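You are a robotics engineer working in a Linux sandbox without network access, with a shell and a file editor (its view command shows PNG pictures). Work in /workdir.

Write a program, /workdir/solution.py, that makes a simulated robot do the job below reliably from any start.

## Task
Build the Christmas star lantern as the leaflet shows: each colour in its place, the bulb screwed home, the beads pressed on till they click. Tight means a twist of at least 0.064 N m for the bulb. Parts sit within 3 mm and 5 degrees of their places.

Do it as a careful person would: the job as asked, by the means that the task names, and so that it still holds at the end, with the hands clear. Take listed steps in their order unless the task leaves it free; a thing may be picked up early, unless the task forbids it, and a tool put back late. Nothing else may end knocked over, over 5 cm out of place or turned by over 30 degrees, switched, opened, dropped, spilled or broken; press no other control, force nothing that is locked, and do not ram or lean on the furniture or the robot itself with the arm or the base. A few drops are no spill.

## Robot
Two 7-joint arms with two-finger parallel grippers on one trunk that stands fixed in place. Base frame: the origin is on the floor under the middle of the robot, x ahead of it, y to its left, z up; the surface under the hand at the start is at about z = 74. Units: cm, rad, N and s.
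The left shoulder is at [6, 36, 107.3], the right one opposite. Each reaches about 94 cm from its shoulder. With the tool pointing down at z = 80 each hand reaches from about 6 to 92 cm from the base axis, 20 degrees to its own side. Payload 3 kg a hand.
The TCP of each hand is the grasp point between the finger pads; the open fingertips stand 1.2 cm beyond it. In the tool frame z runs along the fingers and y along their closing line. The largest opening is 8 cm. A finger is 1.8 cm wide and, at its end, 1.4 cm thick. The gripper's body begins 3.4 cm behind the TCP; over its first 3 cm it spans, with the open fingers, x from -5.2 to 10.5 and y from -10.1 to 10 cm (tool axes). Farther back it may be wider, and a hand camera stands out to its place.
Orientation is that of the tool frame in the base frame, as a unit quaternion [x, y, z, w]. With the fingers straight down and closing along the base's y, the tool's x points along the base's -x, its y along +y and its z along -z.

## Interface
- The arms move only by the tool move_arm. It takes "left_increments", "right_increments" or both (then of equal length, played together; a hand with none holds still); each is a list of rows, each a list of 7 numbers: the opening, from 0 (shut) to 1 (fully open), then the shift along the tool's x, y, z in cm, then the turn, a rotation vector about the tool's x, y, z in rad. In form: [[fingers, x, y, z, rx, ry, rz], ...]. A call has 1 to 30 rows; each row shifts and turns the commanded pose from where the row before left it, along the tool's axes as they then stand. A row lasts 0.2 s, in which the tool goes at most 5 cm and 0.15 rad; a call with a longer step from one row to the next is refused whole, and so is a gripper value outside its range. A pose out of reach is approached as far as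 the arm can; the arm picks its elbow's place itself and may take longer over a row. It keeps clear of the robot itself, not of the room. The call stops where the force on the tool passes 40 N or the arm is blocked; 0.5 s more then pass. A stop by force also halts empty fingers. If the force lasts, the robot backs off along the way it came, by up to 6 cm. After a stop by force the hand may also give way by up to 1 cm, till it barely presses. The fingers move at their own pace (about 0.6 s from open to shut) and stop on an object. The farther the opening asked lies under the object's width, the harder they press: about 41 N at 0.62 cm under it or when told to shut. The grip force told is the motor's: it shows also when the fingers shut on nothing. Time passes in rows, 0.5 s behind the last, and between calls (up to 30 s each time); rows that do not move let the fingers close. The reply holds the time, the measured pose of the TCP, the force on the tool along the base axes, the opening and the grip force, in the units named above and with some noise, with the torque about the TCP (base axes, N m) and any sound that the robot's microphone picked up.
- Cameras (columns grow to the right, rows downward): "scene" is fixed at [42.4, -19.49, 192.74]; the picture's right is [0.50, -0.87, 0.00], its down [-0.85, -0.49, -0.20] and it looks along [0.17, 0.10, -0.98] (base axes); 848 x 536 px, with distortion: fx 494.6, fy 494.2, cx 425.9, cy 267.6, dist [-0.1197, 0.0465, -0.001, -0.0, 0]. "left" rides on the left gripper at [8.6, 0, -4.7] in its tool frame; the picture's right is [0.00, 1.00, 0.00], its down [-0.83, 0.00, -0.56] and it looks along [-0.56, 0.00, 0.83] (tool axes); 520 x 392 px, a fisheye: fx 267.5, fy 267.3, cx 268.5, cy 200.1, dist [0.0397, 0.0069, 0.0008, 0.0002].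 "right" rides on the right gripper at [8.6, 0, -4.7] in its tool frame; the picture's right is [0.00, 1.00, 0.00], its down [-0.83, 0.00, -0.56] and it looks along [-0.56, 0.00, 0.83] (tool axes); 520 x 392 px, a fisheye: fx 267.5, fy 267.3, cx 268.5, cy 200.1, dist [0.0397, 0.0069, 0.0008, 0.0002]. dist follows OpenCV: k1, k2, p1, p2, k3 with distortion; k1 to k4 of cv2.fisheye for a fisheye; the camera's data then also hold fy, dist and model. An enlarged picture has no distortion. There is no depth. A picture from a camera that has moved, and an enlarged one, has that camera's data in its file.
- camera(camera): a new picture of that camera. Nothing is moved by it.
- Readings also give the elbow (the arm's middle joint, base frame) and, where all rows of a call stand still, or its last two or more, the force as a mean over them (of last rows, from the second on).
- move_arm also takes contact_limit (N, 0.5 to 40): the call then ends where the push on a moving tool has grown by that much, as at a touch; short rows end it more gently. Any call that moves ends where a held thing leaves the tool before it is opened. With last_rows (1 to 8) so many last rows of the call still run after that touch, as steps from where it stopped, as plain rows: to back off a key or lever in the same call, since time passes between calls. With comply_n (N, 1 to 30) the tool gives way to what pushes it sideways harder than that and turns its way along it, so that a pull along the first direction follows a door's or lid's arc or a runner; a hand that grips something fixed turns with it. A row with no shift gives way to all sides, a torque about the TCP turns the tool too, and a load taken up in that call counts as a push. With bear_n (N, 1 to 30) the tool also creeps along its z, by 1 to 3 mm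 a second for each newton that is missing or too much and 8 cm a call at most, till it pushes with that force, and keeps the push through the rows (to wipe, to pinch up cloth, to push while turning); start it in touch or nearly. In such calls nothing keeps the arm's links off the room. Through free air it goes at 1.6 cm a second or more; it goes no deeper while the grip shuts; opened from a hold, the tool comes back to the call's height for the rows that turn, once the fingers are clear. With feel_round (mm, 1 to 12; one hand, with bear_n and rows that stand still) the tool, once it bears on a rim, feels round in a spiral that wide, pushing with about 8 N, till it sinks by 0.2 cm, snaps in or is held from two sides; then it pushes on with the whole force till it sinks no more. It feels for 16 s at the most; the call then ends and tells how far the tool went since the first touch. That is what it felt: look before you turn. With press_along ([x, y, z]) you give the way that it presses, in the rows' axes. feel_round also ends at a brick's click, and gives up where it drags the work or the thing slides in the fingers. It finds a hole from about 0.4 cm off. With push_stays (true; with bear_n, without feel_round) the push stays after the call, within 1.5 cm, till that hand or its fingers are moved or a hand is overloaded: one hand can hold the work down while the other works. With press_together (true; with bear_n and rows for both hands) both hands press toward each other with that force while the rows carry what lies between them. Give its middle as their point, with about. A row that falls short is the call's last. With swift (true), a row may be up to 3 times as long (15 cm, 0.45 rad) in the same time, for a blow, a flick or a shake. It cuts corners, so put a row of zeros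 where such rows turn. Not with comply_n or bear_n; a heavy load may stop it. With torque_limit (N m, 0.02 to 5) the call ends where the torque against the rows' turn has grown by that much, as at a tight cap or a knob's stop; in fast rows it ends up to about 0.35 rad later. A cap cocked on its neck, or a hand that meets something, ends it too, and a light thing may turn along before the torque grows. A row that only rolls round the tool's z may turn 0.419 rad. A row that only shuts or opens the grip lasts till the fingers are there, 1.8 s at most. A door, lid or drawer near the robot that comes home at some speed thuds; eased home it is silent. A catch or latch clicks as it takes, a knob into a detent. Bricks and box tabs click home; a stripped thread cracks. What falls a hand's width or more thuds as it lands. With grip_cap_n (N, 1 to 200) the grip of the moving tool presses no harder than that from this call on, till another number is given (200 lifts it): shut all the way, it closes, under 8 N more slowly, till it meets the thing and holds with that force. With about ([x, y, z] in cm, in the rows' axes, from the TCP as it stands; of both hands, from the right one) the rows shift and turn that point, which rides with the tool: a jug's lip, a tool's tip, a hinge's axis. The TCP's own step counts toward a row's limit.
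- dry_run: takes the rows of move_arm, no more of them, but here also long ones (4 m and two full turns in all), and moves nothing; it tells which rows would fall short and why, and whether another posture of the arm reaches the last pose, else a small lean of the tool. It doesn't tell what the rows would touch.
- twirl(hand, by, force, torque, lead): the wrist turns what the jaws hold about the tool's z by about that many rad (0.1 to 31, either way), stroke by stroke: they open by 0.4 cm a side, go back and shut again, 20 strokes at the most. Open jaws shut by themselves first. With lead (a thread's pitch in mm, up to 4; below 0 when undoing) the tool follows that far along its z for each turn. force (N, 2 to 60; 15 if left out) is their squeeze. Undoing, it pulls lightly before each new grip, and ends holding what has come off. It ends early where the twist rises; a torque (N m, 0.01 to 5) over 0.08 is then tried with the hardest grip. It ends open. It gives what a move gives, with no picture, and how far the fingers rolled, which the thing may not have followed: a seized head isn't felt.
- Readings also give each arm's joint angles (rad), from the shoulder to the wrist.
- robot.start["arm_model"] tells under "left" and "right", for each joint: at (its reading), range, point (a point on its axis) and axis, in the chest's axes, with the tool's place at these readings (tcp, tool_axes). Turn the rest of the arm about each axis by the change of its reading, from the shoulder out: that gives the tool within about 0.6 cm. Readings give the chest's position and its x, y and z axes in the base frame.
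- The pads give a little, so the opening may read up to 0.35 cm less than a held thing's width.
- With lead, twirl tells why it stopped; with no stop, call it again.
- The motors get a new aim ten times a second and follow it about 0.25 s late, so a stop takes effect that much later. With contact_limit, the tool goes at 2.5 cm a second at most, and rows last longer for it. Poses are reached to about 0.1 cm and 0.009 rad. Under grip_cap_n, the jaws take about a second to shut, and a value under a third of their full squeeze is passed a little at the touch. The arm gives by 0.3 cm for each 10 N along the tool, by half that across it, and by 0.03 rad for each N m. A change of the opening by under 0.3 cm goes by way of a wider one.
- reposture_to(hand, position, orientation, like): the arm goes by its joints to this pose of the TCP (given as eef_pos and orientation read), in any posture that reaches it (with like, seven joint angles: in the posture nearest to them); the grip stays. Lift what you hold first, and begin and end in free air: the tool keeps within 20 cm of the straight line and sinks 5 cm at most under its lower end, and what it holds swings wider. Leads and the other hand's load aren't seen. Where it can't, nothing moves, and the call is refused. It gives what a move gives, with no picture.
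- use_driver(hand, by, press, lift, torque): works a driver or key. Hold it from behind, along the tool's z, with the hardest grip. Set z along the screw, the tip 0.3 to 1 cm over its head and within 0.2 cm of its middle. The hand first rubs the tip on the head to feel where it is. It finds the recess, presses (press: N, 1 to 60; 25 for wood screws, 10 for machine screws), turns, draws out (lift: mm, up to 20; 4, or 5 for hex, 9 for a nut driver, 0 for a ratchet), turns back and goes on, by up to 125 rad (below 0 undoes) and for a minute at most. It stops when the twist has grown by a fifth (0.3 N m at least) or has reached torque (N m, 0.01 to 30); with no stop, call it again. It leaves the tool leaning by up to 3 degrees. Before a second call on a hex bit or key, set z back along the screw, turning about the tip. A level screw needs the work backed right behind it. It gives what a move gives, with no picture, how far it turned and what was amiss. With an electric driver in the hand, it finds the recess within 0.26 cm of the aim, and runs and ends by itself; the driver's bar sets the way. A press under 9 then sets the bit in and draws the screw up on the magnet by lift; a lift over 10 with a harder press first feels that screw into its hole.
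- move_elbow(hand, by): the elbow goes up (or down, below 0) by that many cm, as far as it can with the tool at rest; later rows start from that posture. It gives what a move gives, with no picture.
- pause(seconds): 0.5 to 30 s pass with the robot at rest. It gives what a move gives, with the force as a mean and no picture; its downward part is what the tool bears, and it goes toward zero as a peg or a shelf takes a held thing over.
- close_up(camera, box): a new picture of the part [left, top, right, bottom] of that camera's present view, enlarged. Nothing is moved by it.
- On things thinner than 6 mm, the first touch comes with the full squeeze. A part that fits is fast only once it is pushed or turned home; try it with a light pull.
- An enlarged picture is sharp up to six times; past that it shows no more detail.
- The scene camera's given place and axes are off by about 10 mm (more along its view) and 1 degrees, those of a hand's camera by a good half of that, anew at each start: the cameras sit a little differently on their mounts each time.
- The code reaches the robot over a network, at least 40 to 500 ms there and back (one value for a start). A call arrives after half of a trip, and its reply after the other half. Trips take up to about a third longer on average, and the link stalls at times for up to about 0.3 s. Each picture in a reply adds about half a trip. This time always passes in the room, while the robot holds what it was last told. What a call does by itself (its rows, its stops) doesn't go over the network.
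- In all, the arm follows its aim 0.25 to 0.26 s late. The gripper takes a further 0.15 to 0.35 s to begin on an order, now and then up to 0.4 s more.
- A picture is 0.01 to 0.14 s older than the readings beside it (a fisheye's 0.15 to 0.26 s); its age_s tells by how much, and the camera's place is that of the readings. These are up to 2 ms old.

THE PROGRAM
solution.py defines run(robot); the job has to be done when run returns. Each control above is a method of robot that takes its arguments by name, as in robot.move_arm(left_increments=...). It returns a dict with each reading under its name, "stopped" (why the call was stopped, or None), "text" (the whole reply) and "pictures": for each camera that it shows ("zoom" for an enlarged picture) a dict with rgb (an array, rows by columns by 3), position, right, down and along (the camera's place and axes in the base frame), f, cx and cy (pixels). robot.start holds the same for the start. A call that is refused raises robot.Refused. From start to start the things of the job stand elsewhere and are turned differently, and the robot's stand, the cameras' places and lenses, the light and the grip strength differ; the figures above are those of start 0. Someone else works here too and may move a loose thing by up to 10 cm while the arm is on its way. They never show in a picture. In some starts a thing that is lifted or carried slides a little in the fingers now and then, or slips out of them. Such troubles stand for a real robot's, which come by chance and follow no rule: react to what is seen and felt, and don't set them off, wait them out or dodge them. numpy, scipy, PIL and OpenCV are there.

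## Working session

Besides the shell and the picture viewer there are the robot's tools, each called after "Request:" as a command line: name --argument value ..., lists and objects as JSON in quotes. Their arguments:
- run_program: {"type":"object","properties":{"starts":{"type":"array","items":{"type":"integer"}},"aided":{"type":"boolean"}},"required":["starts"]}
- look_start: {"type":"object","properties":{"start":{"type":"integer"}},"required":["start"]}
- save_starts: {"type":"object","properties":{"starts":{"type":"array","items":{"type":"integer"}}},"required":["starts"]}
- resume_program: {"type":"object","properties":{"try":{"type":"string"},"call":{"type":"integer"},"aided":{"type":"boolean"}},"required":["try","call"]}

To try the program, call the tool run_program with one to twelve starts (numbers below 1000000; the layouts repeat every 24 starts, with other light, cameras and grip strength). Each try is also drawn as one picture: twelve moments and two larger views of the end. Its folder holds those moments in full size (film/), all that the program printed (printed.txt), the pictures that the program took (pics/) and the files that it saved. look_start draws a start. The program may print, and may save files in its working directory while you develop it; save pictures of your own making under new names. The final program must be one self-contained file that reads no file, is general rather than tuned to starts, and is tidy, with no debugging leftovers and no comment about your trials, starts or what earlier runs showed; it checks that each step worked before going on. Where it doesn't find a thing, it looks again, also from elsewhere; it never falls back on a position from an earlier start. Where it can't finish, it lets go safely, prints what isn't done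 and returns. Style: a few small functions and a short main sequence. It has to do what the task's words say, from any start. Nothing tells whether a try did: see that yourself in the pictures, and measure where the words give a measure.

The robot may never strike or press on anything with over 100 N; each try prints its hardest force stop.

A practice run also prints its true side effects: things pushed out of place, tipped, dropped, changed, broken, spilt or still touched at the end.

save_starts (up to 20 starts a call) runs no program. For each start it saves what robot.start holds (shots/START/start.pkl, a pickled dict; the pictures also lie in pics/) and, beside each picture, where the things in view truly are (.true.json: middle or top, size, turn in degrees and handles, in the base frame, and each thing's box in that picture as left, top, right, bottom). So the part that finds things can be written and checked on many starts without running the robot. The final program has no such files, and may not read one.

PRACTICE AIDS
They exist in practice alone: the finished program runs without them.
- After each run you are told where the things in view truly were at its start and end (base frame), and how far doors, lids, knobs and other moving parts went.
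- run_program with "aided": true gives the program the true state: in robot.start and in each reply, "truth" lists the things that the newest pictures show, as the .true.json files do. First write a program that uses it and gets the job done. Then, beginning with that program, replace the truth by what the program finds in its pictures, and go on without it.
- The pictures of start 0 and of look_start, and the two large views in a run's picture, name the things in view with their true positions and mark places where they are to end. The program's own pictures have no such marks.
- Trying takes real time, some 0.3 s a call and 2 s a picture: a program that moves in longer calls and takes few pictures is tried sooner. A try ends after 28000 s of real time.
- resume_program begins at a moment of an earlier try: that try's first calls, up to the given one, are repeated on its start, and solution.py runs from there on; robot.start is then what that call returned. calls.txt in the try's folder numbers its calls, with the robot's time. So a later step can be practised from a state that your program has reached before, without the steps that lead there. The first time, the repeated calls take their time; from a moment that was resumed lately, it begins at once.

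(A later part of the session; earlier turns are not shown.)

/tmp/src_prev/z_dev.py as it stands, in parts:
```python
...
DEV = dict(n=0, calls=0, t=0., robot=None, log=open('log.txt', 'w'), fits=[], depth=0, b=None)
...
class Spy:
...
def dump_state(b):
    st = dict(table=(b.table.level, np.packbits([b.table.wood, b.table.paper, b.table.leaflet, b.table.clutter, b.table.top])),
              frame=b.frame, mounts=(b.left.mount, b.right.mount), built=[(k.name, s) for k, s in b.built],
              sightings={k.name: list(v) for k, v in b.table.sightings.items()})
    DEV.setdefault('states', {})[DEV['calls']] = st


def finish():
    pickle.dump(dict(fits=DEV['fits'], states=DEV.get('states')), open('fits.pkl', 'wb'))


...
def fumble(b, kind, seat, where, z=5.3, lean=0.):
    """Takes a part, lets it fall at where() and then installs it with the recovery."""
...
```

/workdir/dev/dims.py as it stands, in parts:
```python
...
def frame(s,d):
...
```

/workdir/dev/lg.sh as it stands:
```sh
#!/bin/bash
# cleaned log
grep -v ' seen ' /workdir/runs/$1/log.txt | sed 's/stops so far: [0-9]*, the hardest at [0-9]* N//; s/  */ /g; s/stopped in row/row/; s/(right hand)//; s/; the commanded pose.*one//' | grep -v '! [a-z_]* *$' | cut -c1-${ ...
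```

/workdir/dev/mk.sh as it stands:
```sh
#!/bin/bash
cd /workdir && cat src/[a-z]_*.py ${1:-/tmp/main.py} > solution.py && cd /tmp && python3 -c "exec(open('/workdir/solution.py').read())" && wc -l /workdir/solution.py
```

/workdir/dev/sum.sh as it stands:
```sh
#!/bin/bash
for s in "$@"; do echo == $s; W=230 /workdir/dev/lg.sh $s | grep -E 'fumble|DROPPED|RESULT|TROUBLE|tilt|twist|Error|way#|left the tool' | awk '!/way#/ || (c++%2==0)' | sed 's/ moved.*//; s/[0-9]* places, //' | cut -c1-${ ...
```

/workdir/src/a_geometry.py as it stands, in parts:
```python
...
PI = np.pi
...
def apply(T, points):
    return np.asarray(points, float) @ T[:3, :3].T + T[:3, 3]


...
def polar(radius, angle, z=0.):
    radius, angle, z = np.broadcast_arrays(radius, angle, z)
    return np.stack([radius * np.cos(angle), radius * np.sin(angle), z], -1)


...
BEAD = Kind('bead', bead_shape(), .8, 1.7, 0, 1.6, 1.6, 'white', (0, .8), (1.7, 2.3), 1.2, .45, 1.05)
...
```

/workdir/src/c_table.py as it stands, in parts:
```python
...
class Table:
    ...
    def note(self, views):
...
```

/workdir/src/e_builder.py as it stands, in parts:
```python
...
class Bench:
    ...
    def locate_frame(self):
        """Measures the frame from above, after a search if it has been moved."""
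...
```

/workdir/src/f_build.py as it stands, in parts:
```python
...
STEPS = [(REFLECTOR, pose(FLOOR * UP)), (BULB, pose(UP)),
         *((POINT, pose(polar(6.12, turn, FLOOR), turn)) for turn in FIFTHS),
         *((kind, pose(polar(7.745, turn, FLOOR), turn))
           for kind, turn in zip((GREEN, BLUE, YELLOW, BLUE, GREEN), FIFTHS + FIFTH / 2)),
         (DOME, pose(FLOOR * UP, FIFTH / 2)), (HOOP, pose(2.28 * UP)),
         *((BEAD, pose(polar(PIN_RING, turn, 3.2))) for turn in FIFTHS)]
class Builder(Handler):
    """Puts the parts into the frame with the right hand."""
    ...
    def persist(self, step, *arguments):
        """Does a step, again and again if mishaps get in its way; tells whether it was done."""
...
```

```bash
cd /workdir; cat > dev/main_beads.py <<'E'


def run(robot):
    b = Builder(Spy(robot))
    rng = np.random.default_rng(int(100 * sum(robot.start['left_eef_pos'])) + 1)
    try:
        if b.persist(b.calibrate):
            for kind, seat in STEPS[:1] + STEPS[12:]:
                dump_state(b)
                note('=====', kind.name)
                share, radius, angle, part, lean = rng.random(5)
                if kind is BEAD:
                    def where(start):
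                        if share < .35:
                            return apply(b.frame, polar(13.2 + radius, angle * 2 * PI))
                        return start + (b.frame[:3, 3] - start) * .3 * part
                    fumble(b, kind, seat, where, z=5.3 if share < .35 else 3., lean=-.7 * (share >= .35))
                elif not b.persist(b.install, kind, seat):
                    break
        b.persist(b.withdraw)
        print('BUILT', len(b.built) - 1, 'of 8', DEV['t'])
        b.locate_frame()
    except Exception:
        note(traceback.format_exc())
        print(traceback.format_exc()[-300:])
    finish()
E
dev/mk.sh dev/main_beads.py
cat > dev/s2.sh <<'E'
#!/bin/bash
C=${C:-125} /workdir/dev/sum.sh "$@" | sed 's/\(tilt [0-9.]*\),.*/\1/' | awk '/way#/{sub(/\[[0-9]* [0-9]*s\] /,""); w=$0; next} /tilt/{print "   ", w, $3, $4; next} {print}' | grep -v "fumble\|twist\|twirl"
E
chmod +x dev/s2.sh
```

```text
1605 /workdir/solution.py
```

Request:
run_program --starts '[111,117]' --aided true

```text
start 111: the program ran to its end; ended at 3713 s after 1437 calls; force stops 0; side effects: none; picture: runs/021_start111/film.png
truly, at the start (base frame, cm): lantern frame middle [64.0, -15.0, 76.1], turned -90.0 degrees; star point middle [45.1, -32.9, 75.4], turned 16.0 degrees; fan pane middle [74.2, 22.0, 75.4], turned -93.0 degrees; star point middle [48.7, -40.7, 75.4], turned -93.0 degrees; fan pane middle [55.7, 4.9, 75.4], turned -83.0 degrees; star point middle [48.7, -49.3, 75.4], turned -91.0 degrees; fan pane middle [63.9, 10.2, 75.4], turned -85.0 degrees; star point middle [47.3, -57.7, 75.4], turned -140.0 degrees; fan pane middle [76.8, 7.5, 75.4], turned -129.0 degrees; star point middle [46.1, 16.4, 75.4], turned -61.0 degrees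; fan pane middle [60.7, 25.8, 75.4], turned -178.0 degrees; shell dome middle [66.2, -50.3, 77.7], turned -48.0 degrees; reflector middle [90.1, 15.8, 74.7], turned 92.0 degrees; hoop middle [67.6, -48.6, 74.4], turned -85.0 degrees; bulb middle [64.2, 36.1, 76.0], turned 35.0 degrees; bead middle [80.8, 20.5, 74.8], turned 101.0 degrees
truly, at the end (base frame, cm): lantern frame middle [64.1, -15.0, 76.1], turned -90.0 degrees; star point middle [45.1, -32.9, 75.4], turned 16.0 degrees; fan pane middle [74.2, 22.0, 75.4], turned -93.0 degrees; star point middle [48.7, -40.7, 75.4], turned -93.0 degrees; fan pane middle [55.7, 4.9, 75.4], turned -83.0 degrees; star point middle [48.7, -49.3, 75.4], turned -91.0 degrees; fan pane middle [63.9, 10.2, 75.4], turned -85.0 degrees; star point middle [47.3, -57.7, 75.4], turned -140.0 degrees; fan pane middle [76.8, 7.5, 75.4], turned -129.0 degrees; star point middle [46.1, 16.4, 75.4], turned -61.0 degrees; fan pane middle [60.7, 25.8, 75.4], turned -178.0 degrees; shell dome middle [62.4, -15.4, 78.3], turned -17.0 degrees; hoop middle [62.5, -14.9, 76.7], turned -90.0 degrees; bulb middle [64.2, 36.1, 76.0], turned 35.0 degrees; bead middle [66.0, -4.2, 78.0], turned 107.0 degrees; bead middle [53.4, -8.3, 78.0], turned 51.0 degrees
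Mishap: the frame is no longer where it was.
Mishap: the fingers met something at the bead.
Mishap: no bead was made out.
Mishap: no bead was made out.
Mishap: no bead was made out.
Mishap: no bead was made out.
Mishap: no bead was made out.
Mishap: no bead was made out.
Mishap: no bead was made out.
Mishap: no bead was made out.
Mishap: no bead was made out.
Mishap: no bead was made out.
Mishap: no bead was made out.
Mishap: no bead was made out.
Mishap: no bead was made out.
Mishap: no bead was made out.
BUILT 7 of 8 3709.0

start 117: the program ran to its end; ended at 2411 s after 909 calls; force stops 0; side effects: none; picture: runs/021_start117/film.png
truly, at the start (base frame, cm): lantern frame middle [68.1, -31.3, 76.1], turned -91.0 degrees; star point middle [48.8, -42.9, 75.4], turned -98.0 degrees; fan pane middle [76.5, 19.8, 75.4], turned 85.0 degrees; star point middle [47.5, -53.0, 75.4], turned -80.0 degrees; fan pane middle [58.4, -7.4, 75.4], turned -85.0 degrees; star point middle [45.1, -82.0, 75.4], turned 57.0 degrees; fan pane middle [66.2, -6.8, 75.4], turned -91.0 degrees; star point middle [46.7, -67.5, 75.4], turned 86.0 degrees; fan pane middle [76.6, -12.9, 75.4], turned 12.0 degrees; star point middle [50.0, -11.5, 75.4], turned -90.0 degrees; fan pane middle [57.6, 22.2, 75.4], turned 45.0 degrees; shell dome middle [68.4, -62.4, 77.7], turned -44.0 degrees; reflector middle [64.5, 4.4, 74.7], turned -50.0 degrees; hoop middle [67.5, -60.5, 74.4], turned -76.0 degrees; bulb middle [44.9, -23.2, 76.0], turned 118.0 degrees; bead middle [55.1, 3.1, 74.8], turned 32.0 degrees
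truly, at the end (base frame, cm): lantern frame middle [68.1, -30.9, 76.1], turned -90.0 degrees; star point middle [48.8, -42.9, 75.4], turned -98.0 degrees; fan pane middle [76.5, 19.8, 75.4], turned 85.0 degrees; star point middle [47.5, -53.0, 75.4], turned -80.0 degrees; fan pane middle [58.4, -7.4, 75.4], turned -85.0 degrees; star point middle [45.1, -82.0, 75.4], turned 57.0 degrees; fan pane middle [66.2, -6.8, 75.4], turned -91.0 degrees; star point middle [46.5, -67.4, 75.4], turned 86.0 degrees; fan pane middle [76.6, -12.9, 75.4], turned 12.0 degrees; star point middle [50.0, -11.5, 75.4], turned -90.0 degrees; fan pane middle [57.6, 22.2, 75.4], turned 45.0 degrees; shell dome middle [66.5, -31.3, 78.3], turned -18.0 degrees; hoop middle [66.5, -30.9, 76.7], turned -90.0 degrees; bulb middle [44.9, -23.2, 76.0], turned 118.0 degrees; bead middle [70.0, -41.7, 78.0], turned -84.0 degrees; bead middle [57.4, -24.2, 78.0], turned 49.0 degrees
Mishap: the bead is no longer there.
Mishap: the fingers met something at the bead.
Mishap: the bead is no longer there.
Mishap: the fingers met something at the bead.
Mishap: the fingers met something at the bead.
Mishap: the fingers met something at the bead.
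Mishap: the bead could not be brought within reach.
BUILT 8 of 8 2406.8
```

```bash
cd /workdir; dev/s2.sh 021_start111 021_start117
```

```text
== 021_start111
[91 195s] TROUBLE the frame is no longer where it was
[178 345s] DROPPED bead [57. -2.4 74.1]
    way#49 hunt bead 0.58 at [57.09 -2.35 74.23] tilt 0.06
    way#51 hunt bead 0.55 at [56.96 -2.38 74.17] tilt 0.01
[255 536s] RESULT bead True
[284 597s] DROPPED bead [74.8 -9.6 74.1]
    way#72 hunt bead 0.37 at [ 70.75 -17.34 75.51] tilt 0.96
    way#74 hunt bead 0.20 at [ 73.6 -17.11 77.23] tilt 0.94
    way#76 hunt bead 0.55 at [75.07 -9.73 74.11] tilt 0.01
    way#78 hunt bead 0.52 at [75.06 -9.7 74.15] tilt 0.02
[363 842s] RESULT bead True
[374 863s] DROPPED bead [ 73.6 -22.2 74.1]
    way#95 hunt bead 0.41 at [ 70.87 -18.41 74.99] tilt 0.90
    way#97 hunt bead 0.22 at [ 72.7 -19.01 77.44] tilt 1.01
    way#99 hunt bead 0.42 at [ 73.4 -22.23 74.08] tilt 0.06
    way#101 hunt bead 0.37 at [ 73.41 -22.24 74.15] tilt 0.02
[465 1085s] RESULT bead True
[499 1152s] DROPPED bead [ 59.4 -27.8 74.1]
    way#119 hunt bead 0.68 at [ 59.31 -27.83 73.99] tilt 0.06
    way#121 hunt bead 0.61 at [ 59.42 -27.78 74.15] tilt 0.02
[543 1289s] TROUBLE the fingers met something at the bead
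    way#124 hunt bead 0.64 at [ 59.4 -27.77 74.17] tilt 0.02
[583 1382s] RESULT bead True
[636 1480s] TROUBLE no bead was made out
    way#140 hunt bead 0.57 at [55.04 0.25 77.51] tilt 1.07
    way#142 hunt bead 0.40 at [56.8 2.98 74.45] tilt 0.99
[697 1650s] TROUBLE no bead was made out
    way#146 hunt bead 0.48 at [56.28 1.29 76.8 ] tilt 1.23
    way#148 hunt bead 0.35 at [56.64 2.83 74.6 ] tilt 1.00
[751 1811s] TROUBLE no bead was made out
    way#151 hunt bead 0.47 at [56.45 1.97 76.03] tilt 1.23
    way#153 hunt bead 0.36 at [56.24 2.22 75.58] tilt 1.01
[816 1988s] TROUBLE no bead was made out
    way#156 hunt bead 0.59 at [55.02 0.58 77.19] tilt 1.06
    way#158 hunt bead 0.39 at [56.66 2.24 74.94] tilt 1.02
[879 2156s] TROUBLE no bead was made out
    way#161 hunt bead 0.49 at [56.49 2.05 75.72] tilt 1.22
    way#163 hunt bead 0.33 at [54.78 0.73 78.24] tilt 1.01
[935 2321s] TROUBLE no bead was made out
    way#166 hunt bead 0.46 at [55.31 0.43 76.76] tilt 1.08
    way#168 hunt bead 0.45 at [54.33 1.92 76.65] tilt 1.00
[1002 2498s] TROUBLE no bead was made out
    way#172 hunt bead 0.56 at [55.09 0.73 76.98] tilt 1.07
    way#174 hunt bead 0.40 at [55.5 2.65 76.4 ] tilt 1.02
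[1058 2660s] TROUBLE no bead was made out
    way#177 hunt bead 0.47 at [56.27 1.35 76.77] tilt 1.22
    way#179 hunt bead 0.34 at [54.63 2.15 76.02] tilt 1.12
[1122 2830s] TROUBLE no bead was made out
    way#182 hunt bead 0.48 at [56.13 1.01 74.47] tilt 1.26
    way#184 hunt bead 0.39 at [55.1 0.73 74.82] tilt 1.04
[1182 3001s] TROUBLE no bead was made out
    way#187 hunt bead 0.54 at [55.31 0.85 76.44] tilt 1.09
    way#189 hunt bead 0.40 at [56.89 2.96 74.26] tilt 1.00
[1240 3160s] TROUBLE no bead was made out
    way#192 hunt bead 0.47 at [56.31 1.36 76.66] tilt 1.21
    way#194 hunt bead 0.35 at [56.65 2.85 74.54] tilt 1.00
[1308 3343s] TROUBLE no bead was made out
    way#197 hunt bead 0.46 at [55.21 0.6 76.72] tilt 1.11
    way#199 hunt bead 0.44 at [54.05 1.79 77.2 ] tilt 1.01
[1372 3520s] TROUBLE no bead was made out
    way#202 hunt bead 0.50 at [55.25 0.5 76.82] tilt 1.10
    way#204 hunt bead 0.43 at [56.71 3.05 74.49] tilt 1.00
[1432 3690s] TROUBLE no bead was made out
[1432 3690s] RESULT bead False
== 021_start117
[111 236s] DROPPED bead [56.3 -0.1 74. ]
[161 339s] RESULT bead True
[174 363s] DROPPED bead [ 57.1 -21.2 74. ]
    way#47 hunt bead 0.69 at [ 57.11 -21.61 73.99] tilt 0.07
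    way#49 hunt bead 0.69 at [ 57.08 -21.66 74.13] tilt 0.00
[242 551s] RESULT bead True
    way#64 hunt bead 0.63 at [56.01 -0.96 74.77] tilt 1.59
    way#69 hunt bead 0.69 at [ 61.48 -66.02 74.81] tilt 1.60
[286 679s] DROPPED bead [ 58.6 -52.1 74. ]
    way#77 hunt bead 0.59 at [ 57.16 -52.01 74.83] tilt 1.61
    way#82 hunt bead 0.38 at [ 61.6 -65.12 74.28] tilt 1.00
[358 860s] RESULT bead True
[369 880s] DROPPED bead [47.5 -5.5 74. ]
    way#96 hunt bead 0.47 at [ 61.76 -65. 74.48] tilt 1.23
[407 969s] TROUBLE the bead is no longer there
    way#99 hunt bead 0.58 at [ 61.75 -64.9 74.45] tilt 1.18
    way#101 hunt bead 0.36 at [ 61.15 -64.84 74.04] tilt 0.20
    way#104 hunt bead 0.64 at [47.28 -7.22 74.82] tilt 1.60
    way#109 hunt bead 0.66 at [ 59.78 -76.69 74.83] tilt 1.60
[445 1094s] TROUBLE the fingers met something at the bead
    way#112 hunt bead 0.46 at [ 59.74 -76.79 74.47] tilt 1.24
[451 1120s] TROUBLE the bead is no longer there
    way#115 hunt bead 0.50 at [ 59.12 -76.3 74.46] tilt 0.09
    way#117 hunt bead 0.68 at [ 59.79 -76.69 74.82] tilt 1.60
    way#122 hunt bead 0.50 at [ 59.82 -76.85 74.51] tilt 1.25
[519 1286s] RESULT bead True
    way#137 hunt bead 0.46 at [ 61.76 -64.94 74.56] tilt 1.30
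    way#142 hunt bead 0.70 at [ 59.44 -77.07 74.8 ] tilt 1.60
[572 1441s] TROUBLE the fingers met something at the bead
    way#145 hunt bead 0.63 at [ 59.44 -77.06 74.83] tilt 1.59
    way#150 hunt bead 0.68 at [ 59.46 -76.88 74.81] tilt 1.60
[594 1526s] TROUBLE the fingers met something at the bead
    way#153 hunt bead 0.68 at [ 59.43 -76.86 74.82] tilt 1.60
    way#158 hunt bead 0.64 at [ 59.34 -76.79 74.81] tilt 1.59
[620 1616s] TROUBLE the fingers met something at the bead
    way#161 hunt bead 0.39 at [ 58.33 -76. 74.86] tilt 1.69
    way#164 hunt bead 0.66 at [ 59.37 -76.83 74.74] tilt 1.60
    way#169 hunt bead 0.67 at [ 61.88 -65.71 74.79] tilt 1.60
[700 1822s] DROPPED bead [ 57.5 -55.8 74. ]
    way#177 hunt bead 0.46 at [ 58.96 -59.33 74.7 ] tilt 1.59
    way#182 hunt bead 0.66 at [ 58.92 -71.6 74.8 ] tilt 1.58
    way#188 hunt bead 0.40 at [ 56.39 -49.95 74.47] tilt 0.57
    way#191 hunt bead 0.57 at [ 56.49 -49.06 74.75] tilt 1.58
    way#196 hunt bead 0.69 at [ 61.48 -65.51 74.76] tilt 1.60
    way#203 hunt bead 0.70 at [ 51.18 -57.15 74.73] tilt 1.58
[848 2249s] TROUBLE the bead could not be brought within reach
    way#208 hunt bead 0.61 at [ 61.75 -65.51 74.79] tilt 1.59
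    way#213 hunt bead 0.70 at [ 61.51 -65.5 74.77] tilt 1.60
[906 2403s] RESULT bead True
```

```bash
cd /workdir; grep " seen " runs/021_start111/log.txt | sed 's/seen.*\(bea:.*\)/\1/; s/seen.*//' | awk 'NR<=3 || (NR>14 && NR<24)' | cut -c1-150;  W=175 dev/lg.sh 021_start111 | awk '{n=substr($1,2)+0} n>=583&&n<=700' | grep "any#" | cut -c1-100; ls runs/021_start111/survey* | head -12 | tr '\n' ' '; echo; W=175 dev/lg.sh 021_start117 | awk '{n=substr($1,2)+0} n>=566&&n<=600' | grep -v "move l" | sed 's/J \[.*//' | awk '!/way#/ || (c++%2==0)' | cut -c1-150
```

```text
[24 35s]   bea:(47 33 0.7),(65 -0 0.8),(80 19 0.8),(46 -12 0.7),(42 -42 0.4)
[60 115s]   bea:(48 34 0.7),(81 20 0.8),(92 14 0.3),(66 1 0.8),(42 -42 0.5),(47 -11 0.8)
[62 133s]   bea:(81 21 0.8),(92 15 0.6),(48 34 0.7),(66 1 0.8),(42 -42 0.5),(47 -11 0.8)
[366 847s]   bea:(47 -11 0.8),(42 -42 0.7),(48 34 0.7)
[394 892s]   bea:(48 34 0.7),(42 -42 0.4)
[424 1014s]   bea:(48 34 0.7),(42 -42 0.4)
[438 1045s]   bea:(45 0 0.8),(42 -42 0.4)
[484 1116s]   bea:(42 -42 0.6)
[487 1133s]   bea:(42 -42 0.6)
[524 1191s]   bea:(59 -28 0.3)
[561 1347s]   bea:(51 -30 0.8)
[607 1420s]   bea:(53 -24 0.3)
[613 1446s] any#138 inspect bead 0.09 at [ 53.46 -23.04 74.04] moved [ 0.66 0.563 0. 0. -0. 0. ]
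[676 1618s] any#144 inspect bead 0.07 at [ 52.58 -23.74 74.04] moved [-0.219 -0.136 -0.001 0. 0. -0.
runs/021_start111/survey024.jpg runs/021_start111/survey060.jpg runs/021_start111/survey1002.jpg runs/021_start111/survey1036.jpg runs/021_start111/survey1058.jpg runs/021_start111/survey1096.jpg runs/021_start111/survey1122.jpg runs/021_start111/survey1158.jpg runs/021_start111/survey1182.jpg runs/021_start111/survey1222.jpg runs/021_start111/survey1240.jpg runs/021_start111/survey1282.jpg 
[567 1413s] move r [ 52.4 -76.17 92.2 0. 0. -0. ] err [-0.13 0.064 0.048 0.002 0.01 -0.002] w 2.38 
[568 1413s] way#142 hunt bead 0.70 at [ 59.44 -77.07 74.8 ] moved [ 1.036 -0.871 0.804 -1.879 0.694 1.866]
[568 1413s] tilt 1.60, 81 places, 18 s [([58.8, -76.6, 74.7], 90)]
[569 1435s] move r [ 58.6 -76.44 80.62 -0.36 -0.48 -0.65] err [-0.126 -0.015 0.017 0.001 0.008 -0.008] w 2.78 
[570 1435s] fit#144 pick bead 0.68 at [ 59.56 -77.16 74.72] moved [ 0.09 -0.004 -0.148 -0.003 -0.018 0. ]
[571 1437s] move r [ 58.73 -76.54 80.56 -0.35 -0.47 -0.64] err [-0.057 0.075 -0.003 0.005 0.005 -0.004] w 2.78 
[572 1441s] ! move_arm row 18 : TOUCH 
[572 1441s] feel r {'step': 0.3} True err [-0.217 0.053 -0.329 0.004 0.01 -0.005] F [-0.3, 0.4, 1.7] w 2.78
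[572 1441s] TROUBLE the fingers met something at the bead
[573 1445s] move r [ 57.02 -70.65 92.2 0. 0. -1.31] err [-0.044 -0.068 0.088 -0.001 -0.002 -0.001] w 2.78 
[575 1448s] move r [ 53.35 -73.53 92.2 0. 0. -0.51] err [ 0.034 -0.162 -0.082 0.001 -0.002 0. ] w 2.78 
[576 1448s] way#145 hunt bead 0.63 at [ 59.44 -77.06 74.83] moved [ 0.841 -0.663 0.835 -1.878 0.606 1.823]
[576 1448s] tilt 1.59, 80 places, 17 s [([58.8, -76.6, 74.7], 90)]
[577 1475s] move r [ 58.6 -76.44 80.46 0. 0. 0.06] err [-0.053 0.213 -0.072 -0. 0.002 -0.001] w 2.78 
[578 1475s] fit#147 pick bead 0.62 at [ 59.51 -77.09 74.73] moved [ 0.108 -0.02 -0.074 0.01 -0.007 -0.009]
[579 1477s] move r [ 58.68 -76.46 80.36 0.01 -0. 0.05] err [ 0.006 0.063 0.029 -0. -0.004 -0.001] w 2.78 
[580 1481s] feel r {'step': 0.3} False err [ 0.045 0.095 -0. -0. -0.004 -0.001] F [0.1, -0.1, -0.5] w 2.78
[581 1482s] grip r (0, 200) w 1.83 37.2 F [0.3, 1.0, -0.7]
[582 1484s] move r [ 58.35 -76.15 77.65 0. -0. 0.04] err [ 0.134 -0.01 0.127 0.002 -0. -0.004] w 1.83 
[583 1484s] fit#148 carry bead 0.22 at [ 59.03 -76.85 76.89] moved [-0.006 0.018 0.025 -0. -0.014 0.011]
[583 1484s] fit#149 carry bead 0.62 at [ 59.06 -76.56 77.1 ] moved [-0.214 -0.223 0.173 0. -0.03 0.005]
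[584 1491s] ! move_arm row 26 : TOUCH 
[584 1491s] feel r {'force': 2.5, 'step': 0.1} True err [-0.136 -0.078 -0.28 -0.005 0.004 -0.004] F [0.0, -0.6, 0.3] w 1.83
[585 1492s] grip r (2.83,) w 2.82 0.2 F [0.6, 0.8, 0.9]
[586 1494s] move r [ 58.48 -76.5 79.79 -0.01 -0.03 0.05] err [ 0.148 0.217 -0.066 0.002 -0.004 -0. ] w 2.82 
[587 1497s] move r [ 55.44 -70.98 92.2 0. 0. -1.05] err [ 0.128 -0.039 0.148 -0.003 -0.005 0.004] w 2.82 
[589 1501s] move r [ 52.59 -74.69 92.2 0. 0. -0.25] err [ 0.171 0.049 0.098 0.001 -0.006 0.006] w 2.82 
[590 1501s] way#150 hunt bead 0.68 at [ 59.46 -76.88 74.81] moved [ 1.061 -0.683 0.807 -1.896 0.562 1.827]
[590 1501s] tilt 1.60, 81 places, 17 s [([58.8, -76.4, 74.7], 90)]
[591 1520s] move r [ 58.6 -76.28 80.63 -0.35 -0.49 -0.61] err [-0.07 0.077 0.033 0. -0.005 -0. ] w 2.82 
[592 1520s] fit#152 pick bead 0.69 at [ 59.58 -76.97 74.71] moved [ 0.1 0.006 -0.144 0.003 -0.018 0.007]
[593 1522s] move r [ 58.74 -76.37 80.55 -0.34 -0.47 -0.61] err [-0.132 0.006 0.015 -0.001 -0.003 0.002] w 2.82 
[594 1526s] ! move_arm row 17 : TOUCH 
[594 1526s] feel r {'step': 0.3} True err [-0.24 -0.07 -0.524 0.001 0.001 0.003] F [-0.3, 0.4, 1.1] w 2.82
[594 1526s] TROUBLE the fingers met something at the bead
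[597 1532s] move r [ 54.44 -71.96 92.2 0. 0. -0.8 ] err [-0.086 0.004 -0.072 -0.002 -0.006 -0.001] w 2.82 
[599 1536s] move r [ 52.6 -76.26 92.2 0. 0. -0. ] err [-0.008 -0.271 -0.142 -0.002 0. 0.001] w 2.82 
[600 1536s] way#153 hunt bead 0.68 at [ 59.43 -76.86 74.82] moved [ 0.835 -0.658 0.824 -1.9 0.607 1.848]
[600 1536s] tilt 1.60, 78 places, 18 s [([58.8, -76.4, 74.7], 90)]
```

```bash
cd /workdir; ls; wc -l src/*; cat src/a_geometry.py
```

```text
dev
pics
runs
shots
solution.py
src
start0
  240 src/a_geometry.py
  245 src/b_vision.py
  149 src/c_table.py
  170 src/d_hand.py
  282 src/e_builder.py
  326 src/f_build.py
  167 src/z_dev.py
 1579 total
"""Builds the star lantern: reflector, bulb, star points, fan panes, dome, hoop, beads.

Parts are spotted by colour in the hand cameras' wide pictures and then measured by fitting
edge models to close-ups.  The right hand does the building; a part that it cannot take from
straight above is first brought to a free place near it.  Lengths are in cm, angles in rad.
"""
import re
from copy import copy
from dataclasses import dataclass

import cv2
import numpy as np
from numpy.linalg import inv, norm
from scipy.ndimage import gaussian_filter1d, maximum_filter
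from scipy.optimize import least_squares
from scipy.spatial import ConvexHull
from scipy.spatial.transform import Rotation

PI = np.pi
FIFTH = 2 * PI / 5
UP = np.array([0., 0., 1.])


class Trouble(Exception):
    """A step did not work out."""


# ---------------------------------------------------------------- poses

def pose(place=(0, 0, 0), yaw=0., axes=None):
    T = np.eye(4)
    T[:3, :3] = Rotation.from_rotvec(yaw * UP).as_matrix() if axes is None else axes
    T[:3, 3] = place
    return T


def twist(step):
    """The pose made of a shift and a rotation vector."""
    return pose(step[:3], axes=Rotation.from_rotvec(step[3:]).as_matrix())


def untwist(T):
    return np.r_[T[:3, 3], Rotation.from_matrix(T[:3, :3]).as_rotvec()]


def apply(T, points):
    return np.asarray(points, float) @ T[:3, :3].T + T[:3, 3]


def raised(T, by):
    return pose(by * UP) @ T


def heading(T):
    return np.arctan2(T[1, 0] - T[0, 1], T[0, 0] + T[1, 1])


def tilt(T):
    return np.arccos(np.clip(T[2, 2], -1, 1))


def foot_heading(T):
    """Which way the foot of a toppled thing points."""
    return np.arctan2(-T[1, 2], -T[0, 2])


def wrap(angle, period=2 * PI):
    return (angle + period / 2) % period - period / 2


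def polar(radius, angle, z=0.):
    radius, angle, z = np.broadcast_arrays(radius, angle, z)
    return np.stack([radius * np.cos(angle), radius * np.sin(angle), z], -1)


def circle(radius, z, centre=(0, 0), count=32):
    return polar(radius, np.arange(count) * 2 * PI / count, z) + [centre[0], centre[1], 0]


def box(xs, ys, zs):
    return np.array([[x, y, z] for x in xs for y in ys for z in zs], float)


# ---------------------------------------------------------------- shapes

def samples(start, end, spacing, wire=0.):
    """Rows of point, direction and wire radius along a line."""
    length = norm(end - start)
    count = max(1, int(length / spacing))
    return [[*(start + t * (end - start)), *((end - start) / length), wire]
            for t in (np.arange(count) + .5) / count]


class Shape:
    """What a camera sees of a thing: sharp edges, rounded bodies, and solids that hide edges."""

    def __init__(self, spacing=.25):
        self.spacing, self.edges, self.bodies, self.solids = spacing, [], [], []

    def line(self, points, closed=False, wire=0.):
        points = np.array(points, float)
        for a, b in zip(points, np.roll(points, -1, 0) if closed else points[1:]):
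            self.edges += samples(a, b, self.spacing, wire)
        return self

    def ring(self, radius, z, centre=(0, 0), count=32):
        return self.line(circle(radius, z, centre, count), closed=True)

    def solid(self, corners):
        self.solids.append(np.unique(ConvexHull(corners).equations.round(5), axis=0))
        return self

    def hollow(self, inner, outer, height):
        for k in range(24):
            self.solid([polar(r, (k + e) * PI / 12, z)
                        for r in (inner + .05, outer) for e in (0, 1) for z in (0, height)])
        return self

    def lathe(self, profile, centre=(0, 0), count=32):
        self.bodies.append(np.concatenate([circle(r, z, centre, count) for r, z in profile]))
        return self.solid(np.concatenate([circle(r, z, centre, 12) for r, z in profile]))

    def knob(self, foot, top):
        return self.lathe([(.64, foot), (.64, top - .345), (.305, top)]).ring(.305, top, count=12)


FLOOR, RIB_TOP, RIM_TOP, SOCKET_TOP, PIN_TOP, PIN_RING = .62, 1.45, 2.21, 2.27, 4.15, 11.31
HOOP_TOP = .87
FIFTHS = np.arange(5) * FIFTH


def pane_shape(wires, foot, spokes):
    top = np.c_[wires, np.full(len(wires), 1.225)]
    foot = np.c_[foot, np.zeros(len(foot))]
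    shape = Shape().line(top, closed=True, wire=.05).line(foot, closed=True)
    for corner in top[spokes]:
        shape.line([corner, corner + (1 - .7 / norm(corner[:2])) * (1.5 * UP - corner)], wire=.04)
    return shape.solid(np.r_[top, foot, [1.45 * UP]]).knob(1.4, 3.)


def point_shape():
    return pane_shape([(3.744, 0), (-1.605, 2.594), (-1.605, -2.594)],
                      [(3.87, 0), (-1.668, 2.708), (-1.668, -2.708)], [0, 1, 2])


def fan_shape():
    def sector(apex, radius, half):
        return np.r_[[[apex, 0]], polar(radius, np.linspace(-half, half, 7))[:, :2] - [7.756, 0]]
    return pane_shape(sector(-2.172, 10.371, .582), sector(-2.248, 10.41, .589), [0, 1, 3, 5, 7])


def dome_shape():
    foot, eaves, crown = polar(4.91, FIFTHS), polar(4.91, FIFTHS, 2.836), polar(1.06, FIFTHS, 6.)
    shape = Shape().line(foot, closed=True).line(eaves, closed=True, wire=.05)
    for low, high in zip(eaves, crown):
        shape.line([low, high], wire=.05)
    return shape.solid(np.r_[foot, eaves * [.99, .99, 1], crown - .05 * UP]).knob(6., 7.61)


def hoop_shape():
    shape = Shape(.8).ring(9.38, HOOP_TOP, count=96).ring(12.22, HOOP_TOP, count=96)
    for k in range(30):
        size, radius, z = (.88, 10.81, HOOP_TOP + .02) if k % 6 else (.335, PIN_RING, HOOP_TOP)
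        shape.ring(size, z, polar(radius, k * PI / 15), 12)
    return shape.hollow(9.38, 12.22, HOOP_TOP)


def bulb_shape():
    glass = [(.93, 1.22), (1.375, 2.06), (1.375, 3.17), (.93, 3.8), (.31, 4.03)]
    return Shape(.2).lathe(glass).lathe([(.6, .1), (.6, 1.22)])


def bead_shape():
    shape = Shape(.12).lathe([(.81, 0), (.81, 1.05)]).ring(.81, 1.05).ring(.705, 1.36)
    return shape.lathe([(.705, 1.05), (.705, 1.36), (.31, 1.66)]).ring(.81, 0).ring(.41, 0, count=16)


def reflector_shape():
    shape = Shape().ring(2.6, 1.29, count=48).ring(2.4, 1.29, count=48).ring(1.278, .283)
    return shape.ring(2.6, 0, count=48).hollow(2.4, 2.6, 1.29)


def frame_shape():
    shape = Shape(.6).ring(10.5, RIM_TOP, count=96).ring(12.22, RIM_TOP, count=96)
    shape.hollow(10.5, 12.22, RIM_TOP).lathe([(1.18, FLOOR), (1.18, SOCKET_TOP)])
    shape.ring(1.18, SOCKET_TOP, count=16).ring(.71, SOCKET_TOP, count=12)
    for angle in FIFTHS:
        pin = [(.297, RIM_TOP), (.297, PIN_TOP - .15), (.18, PIN_TOP)]
        shape.lathe(pin, polar(PIN_RING, angle), 16)
        tip, left, right = polar(10.52, angle), polar(5.2, angle + PI / 5), polar(5.2, angle - PI / 5)
        for a, b in ((tip, left), (right, tip), (right, left)):
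            along = (b - a) / norm(b - a)
            side = .14 * np.cross(UP, along)
            section = [side + FLOOR * UP, side + 1.3 * UP, RIB_TOP * UP, 1.3 * UP - side, FLOOR * UP - side]
            shape.solid([end + corner for end in (a, b) for corner in section])
            for corner in section:
                shape.line([a + .7 * along + corner, b - .7 * along + corner])
    return shape


def loop_shape():
    side = np.array([(12.3, 1.43, 1.15), (13.85, 1.43, 1.15), (14.57, 1.1, 1.15), (14.9, .4, 1.15)])
    return Shape(.15).line(np.r_[side, side[::-1] * [1, -1, 1]], wire=.3)


@dataclass(eq=False)
class Kind:
    """A sort of thing: its size, how it is held, and how it is spotted."""
    name: str
    shape: Shape
    radius: float
    height: float
    period: float       # the turn after which it looks the same; 0 for a round thing
    width: float        # between the fingers
    hold: float         # height of the TCP over its foot
    colour: str         # it fills the ring 'core' with this colour and leaves the ring 'halo' free
    core: tuple
    halo: tuple
    level: float        # height of what shows that colour
    least: float        # the lowest score that counts as a sighting
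    waist: float = 0.   # where along its axis it is held once it has toppled; 0 if it does not topple

    def middle(self, T):
        return apply(T, self.waist * UP)


def fan_kind(colour):
    return Kind(colour + ' fan pane', fan_shape(), 5.9, 3., 2 * PI, 1.28, 2.9, colour, (0, 2.1), (6.5, 7.5), 1.2, .75)


FRAME = Kind('frame', frame_shape(), 12.3, PIN_TOP, FIFTH, 0, 0, 'red', (10.7, 12), (13.5, 14.5), 2., .55)
HOOP = Kind('hoop', hoop_shape(), 12.3, HOOP_TOP, FIFTH, 2.84, 1.45, 'gold', (9.7, 11.9), (13, 14), .8, .6)
DOME = Kind('dome', dome_shape(), 5., 7.6, FIFTH, 1.28, 7.45, 'pale', (0, 3.9), (7, 8), 3., .55)
FANS = GREEN, BLUE, YELLOW = fan_kind('green'), fan_kind('blue'), fan_kind('yellow')
POINT = Kind('star point', point_shape(), 3.9, 3., 2 * PI, 1.28, 2.9, 'red', (0, 1.9), (4.5, 5.2), 1.2, .6)
REFLECTOR = Kind('reflector', reflector_shape(), 2.6, 1.3, 0, 5.2, 1.85, 'grey', (1.5, 2.5), (3.6, 4.4), 1., .6)
BULB = Kind('bulb', bulb_shape(), 1.4, 4., 0, 2.76, 2.9, 'white', (0, 1.45), (2.8, 3.4), 2.7, .55, 2.6)
BEAD = Kind('bead', bead_shape(), .8, 1.7, 0, 1.6, 1.6, 'white', (0, .8), (1.7, 2.3), 1.2, .45, 1.05)
KINDS = [FRAME, HOOP, DOME, GREEN, BLUE, YELLOW, POINT, REFLECTOR, BULB, BEAD]
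LOOP = loop_shape()
```

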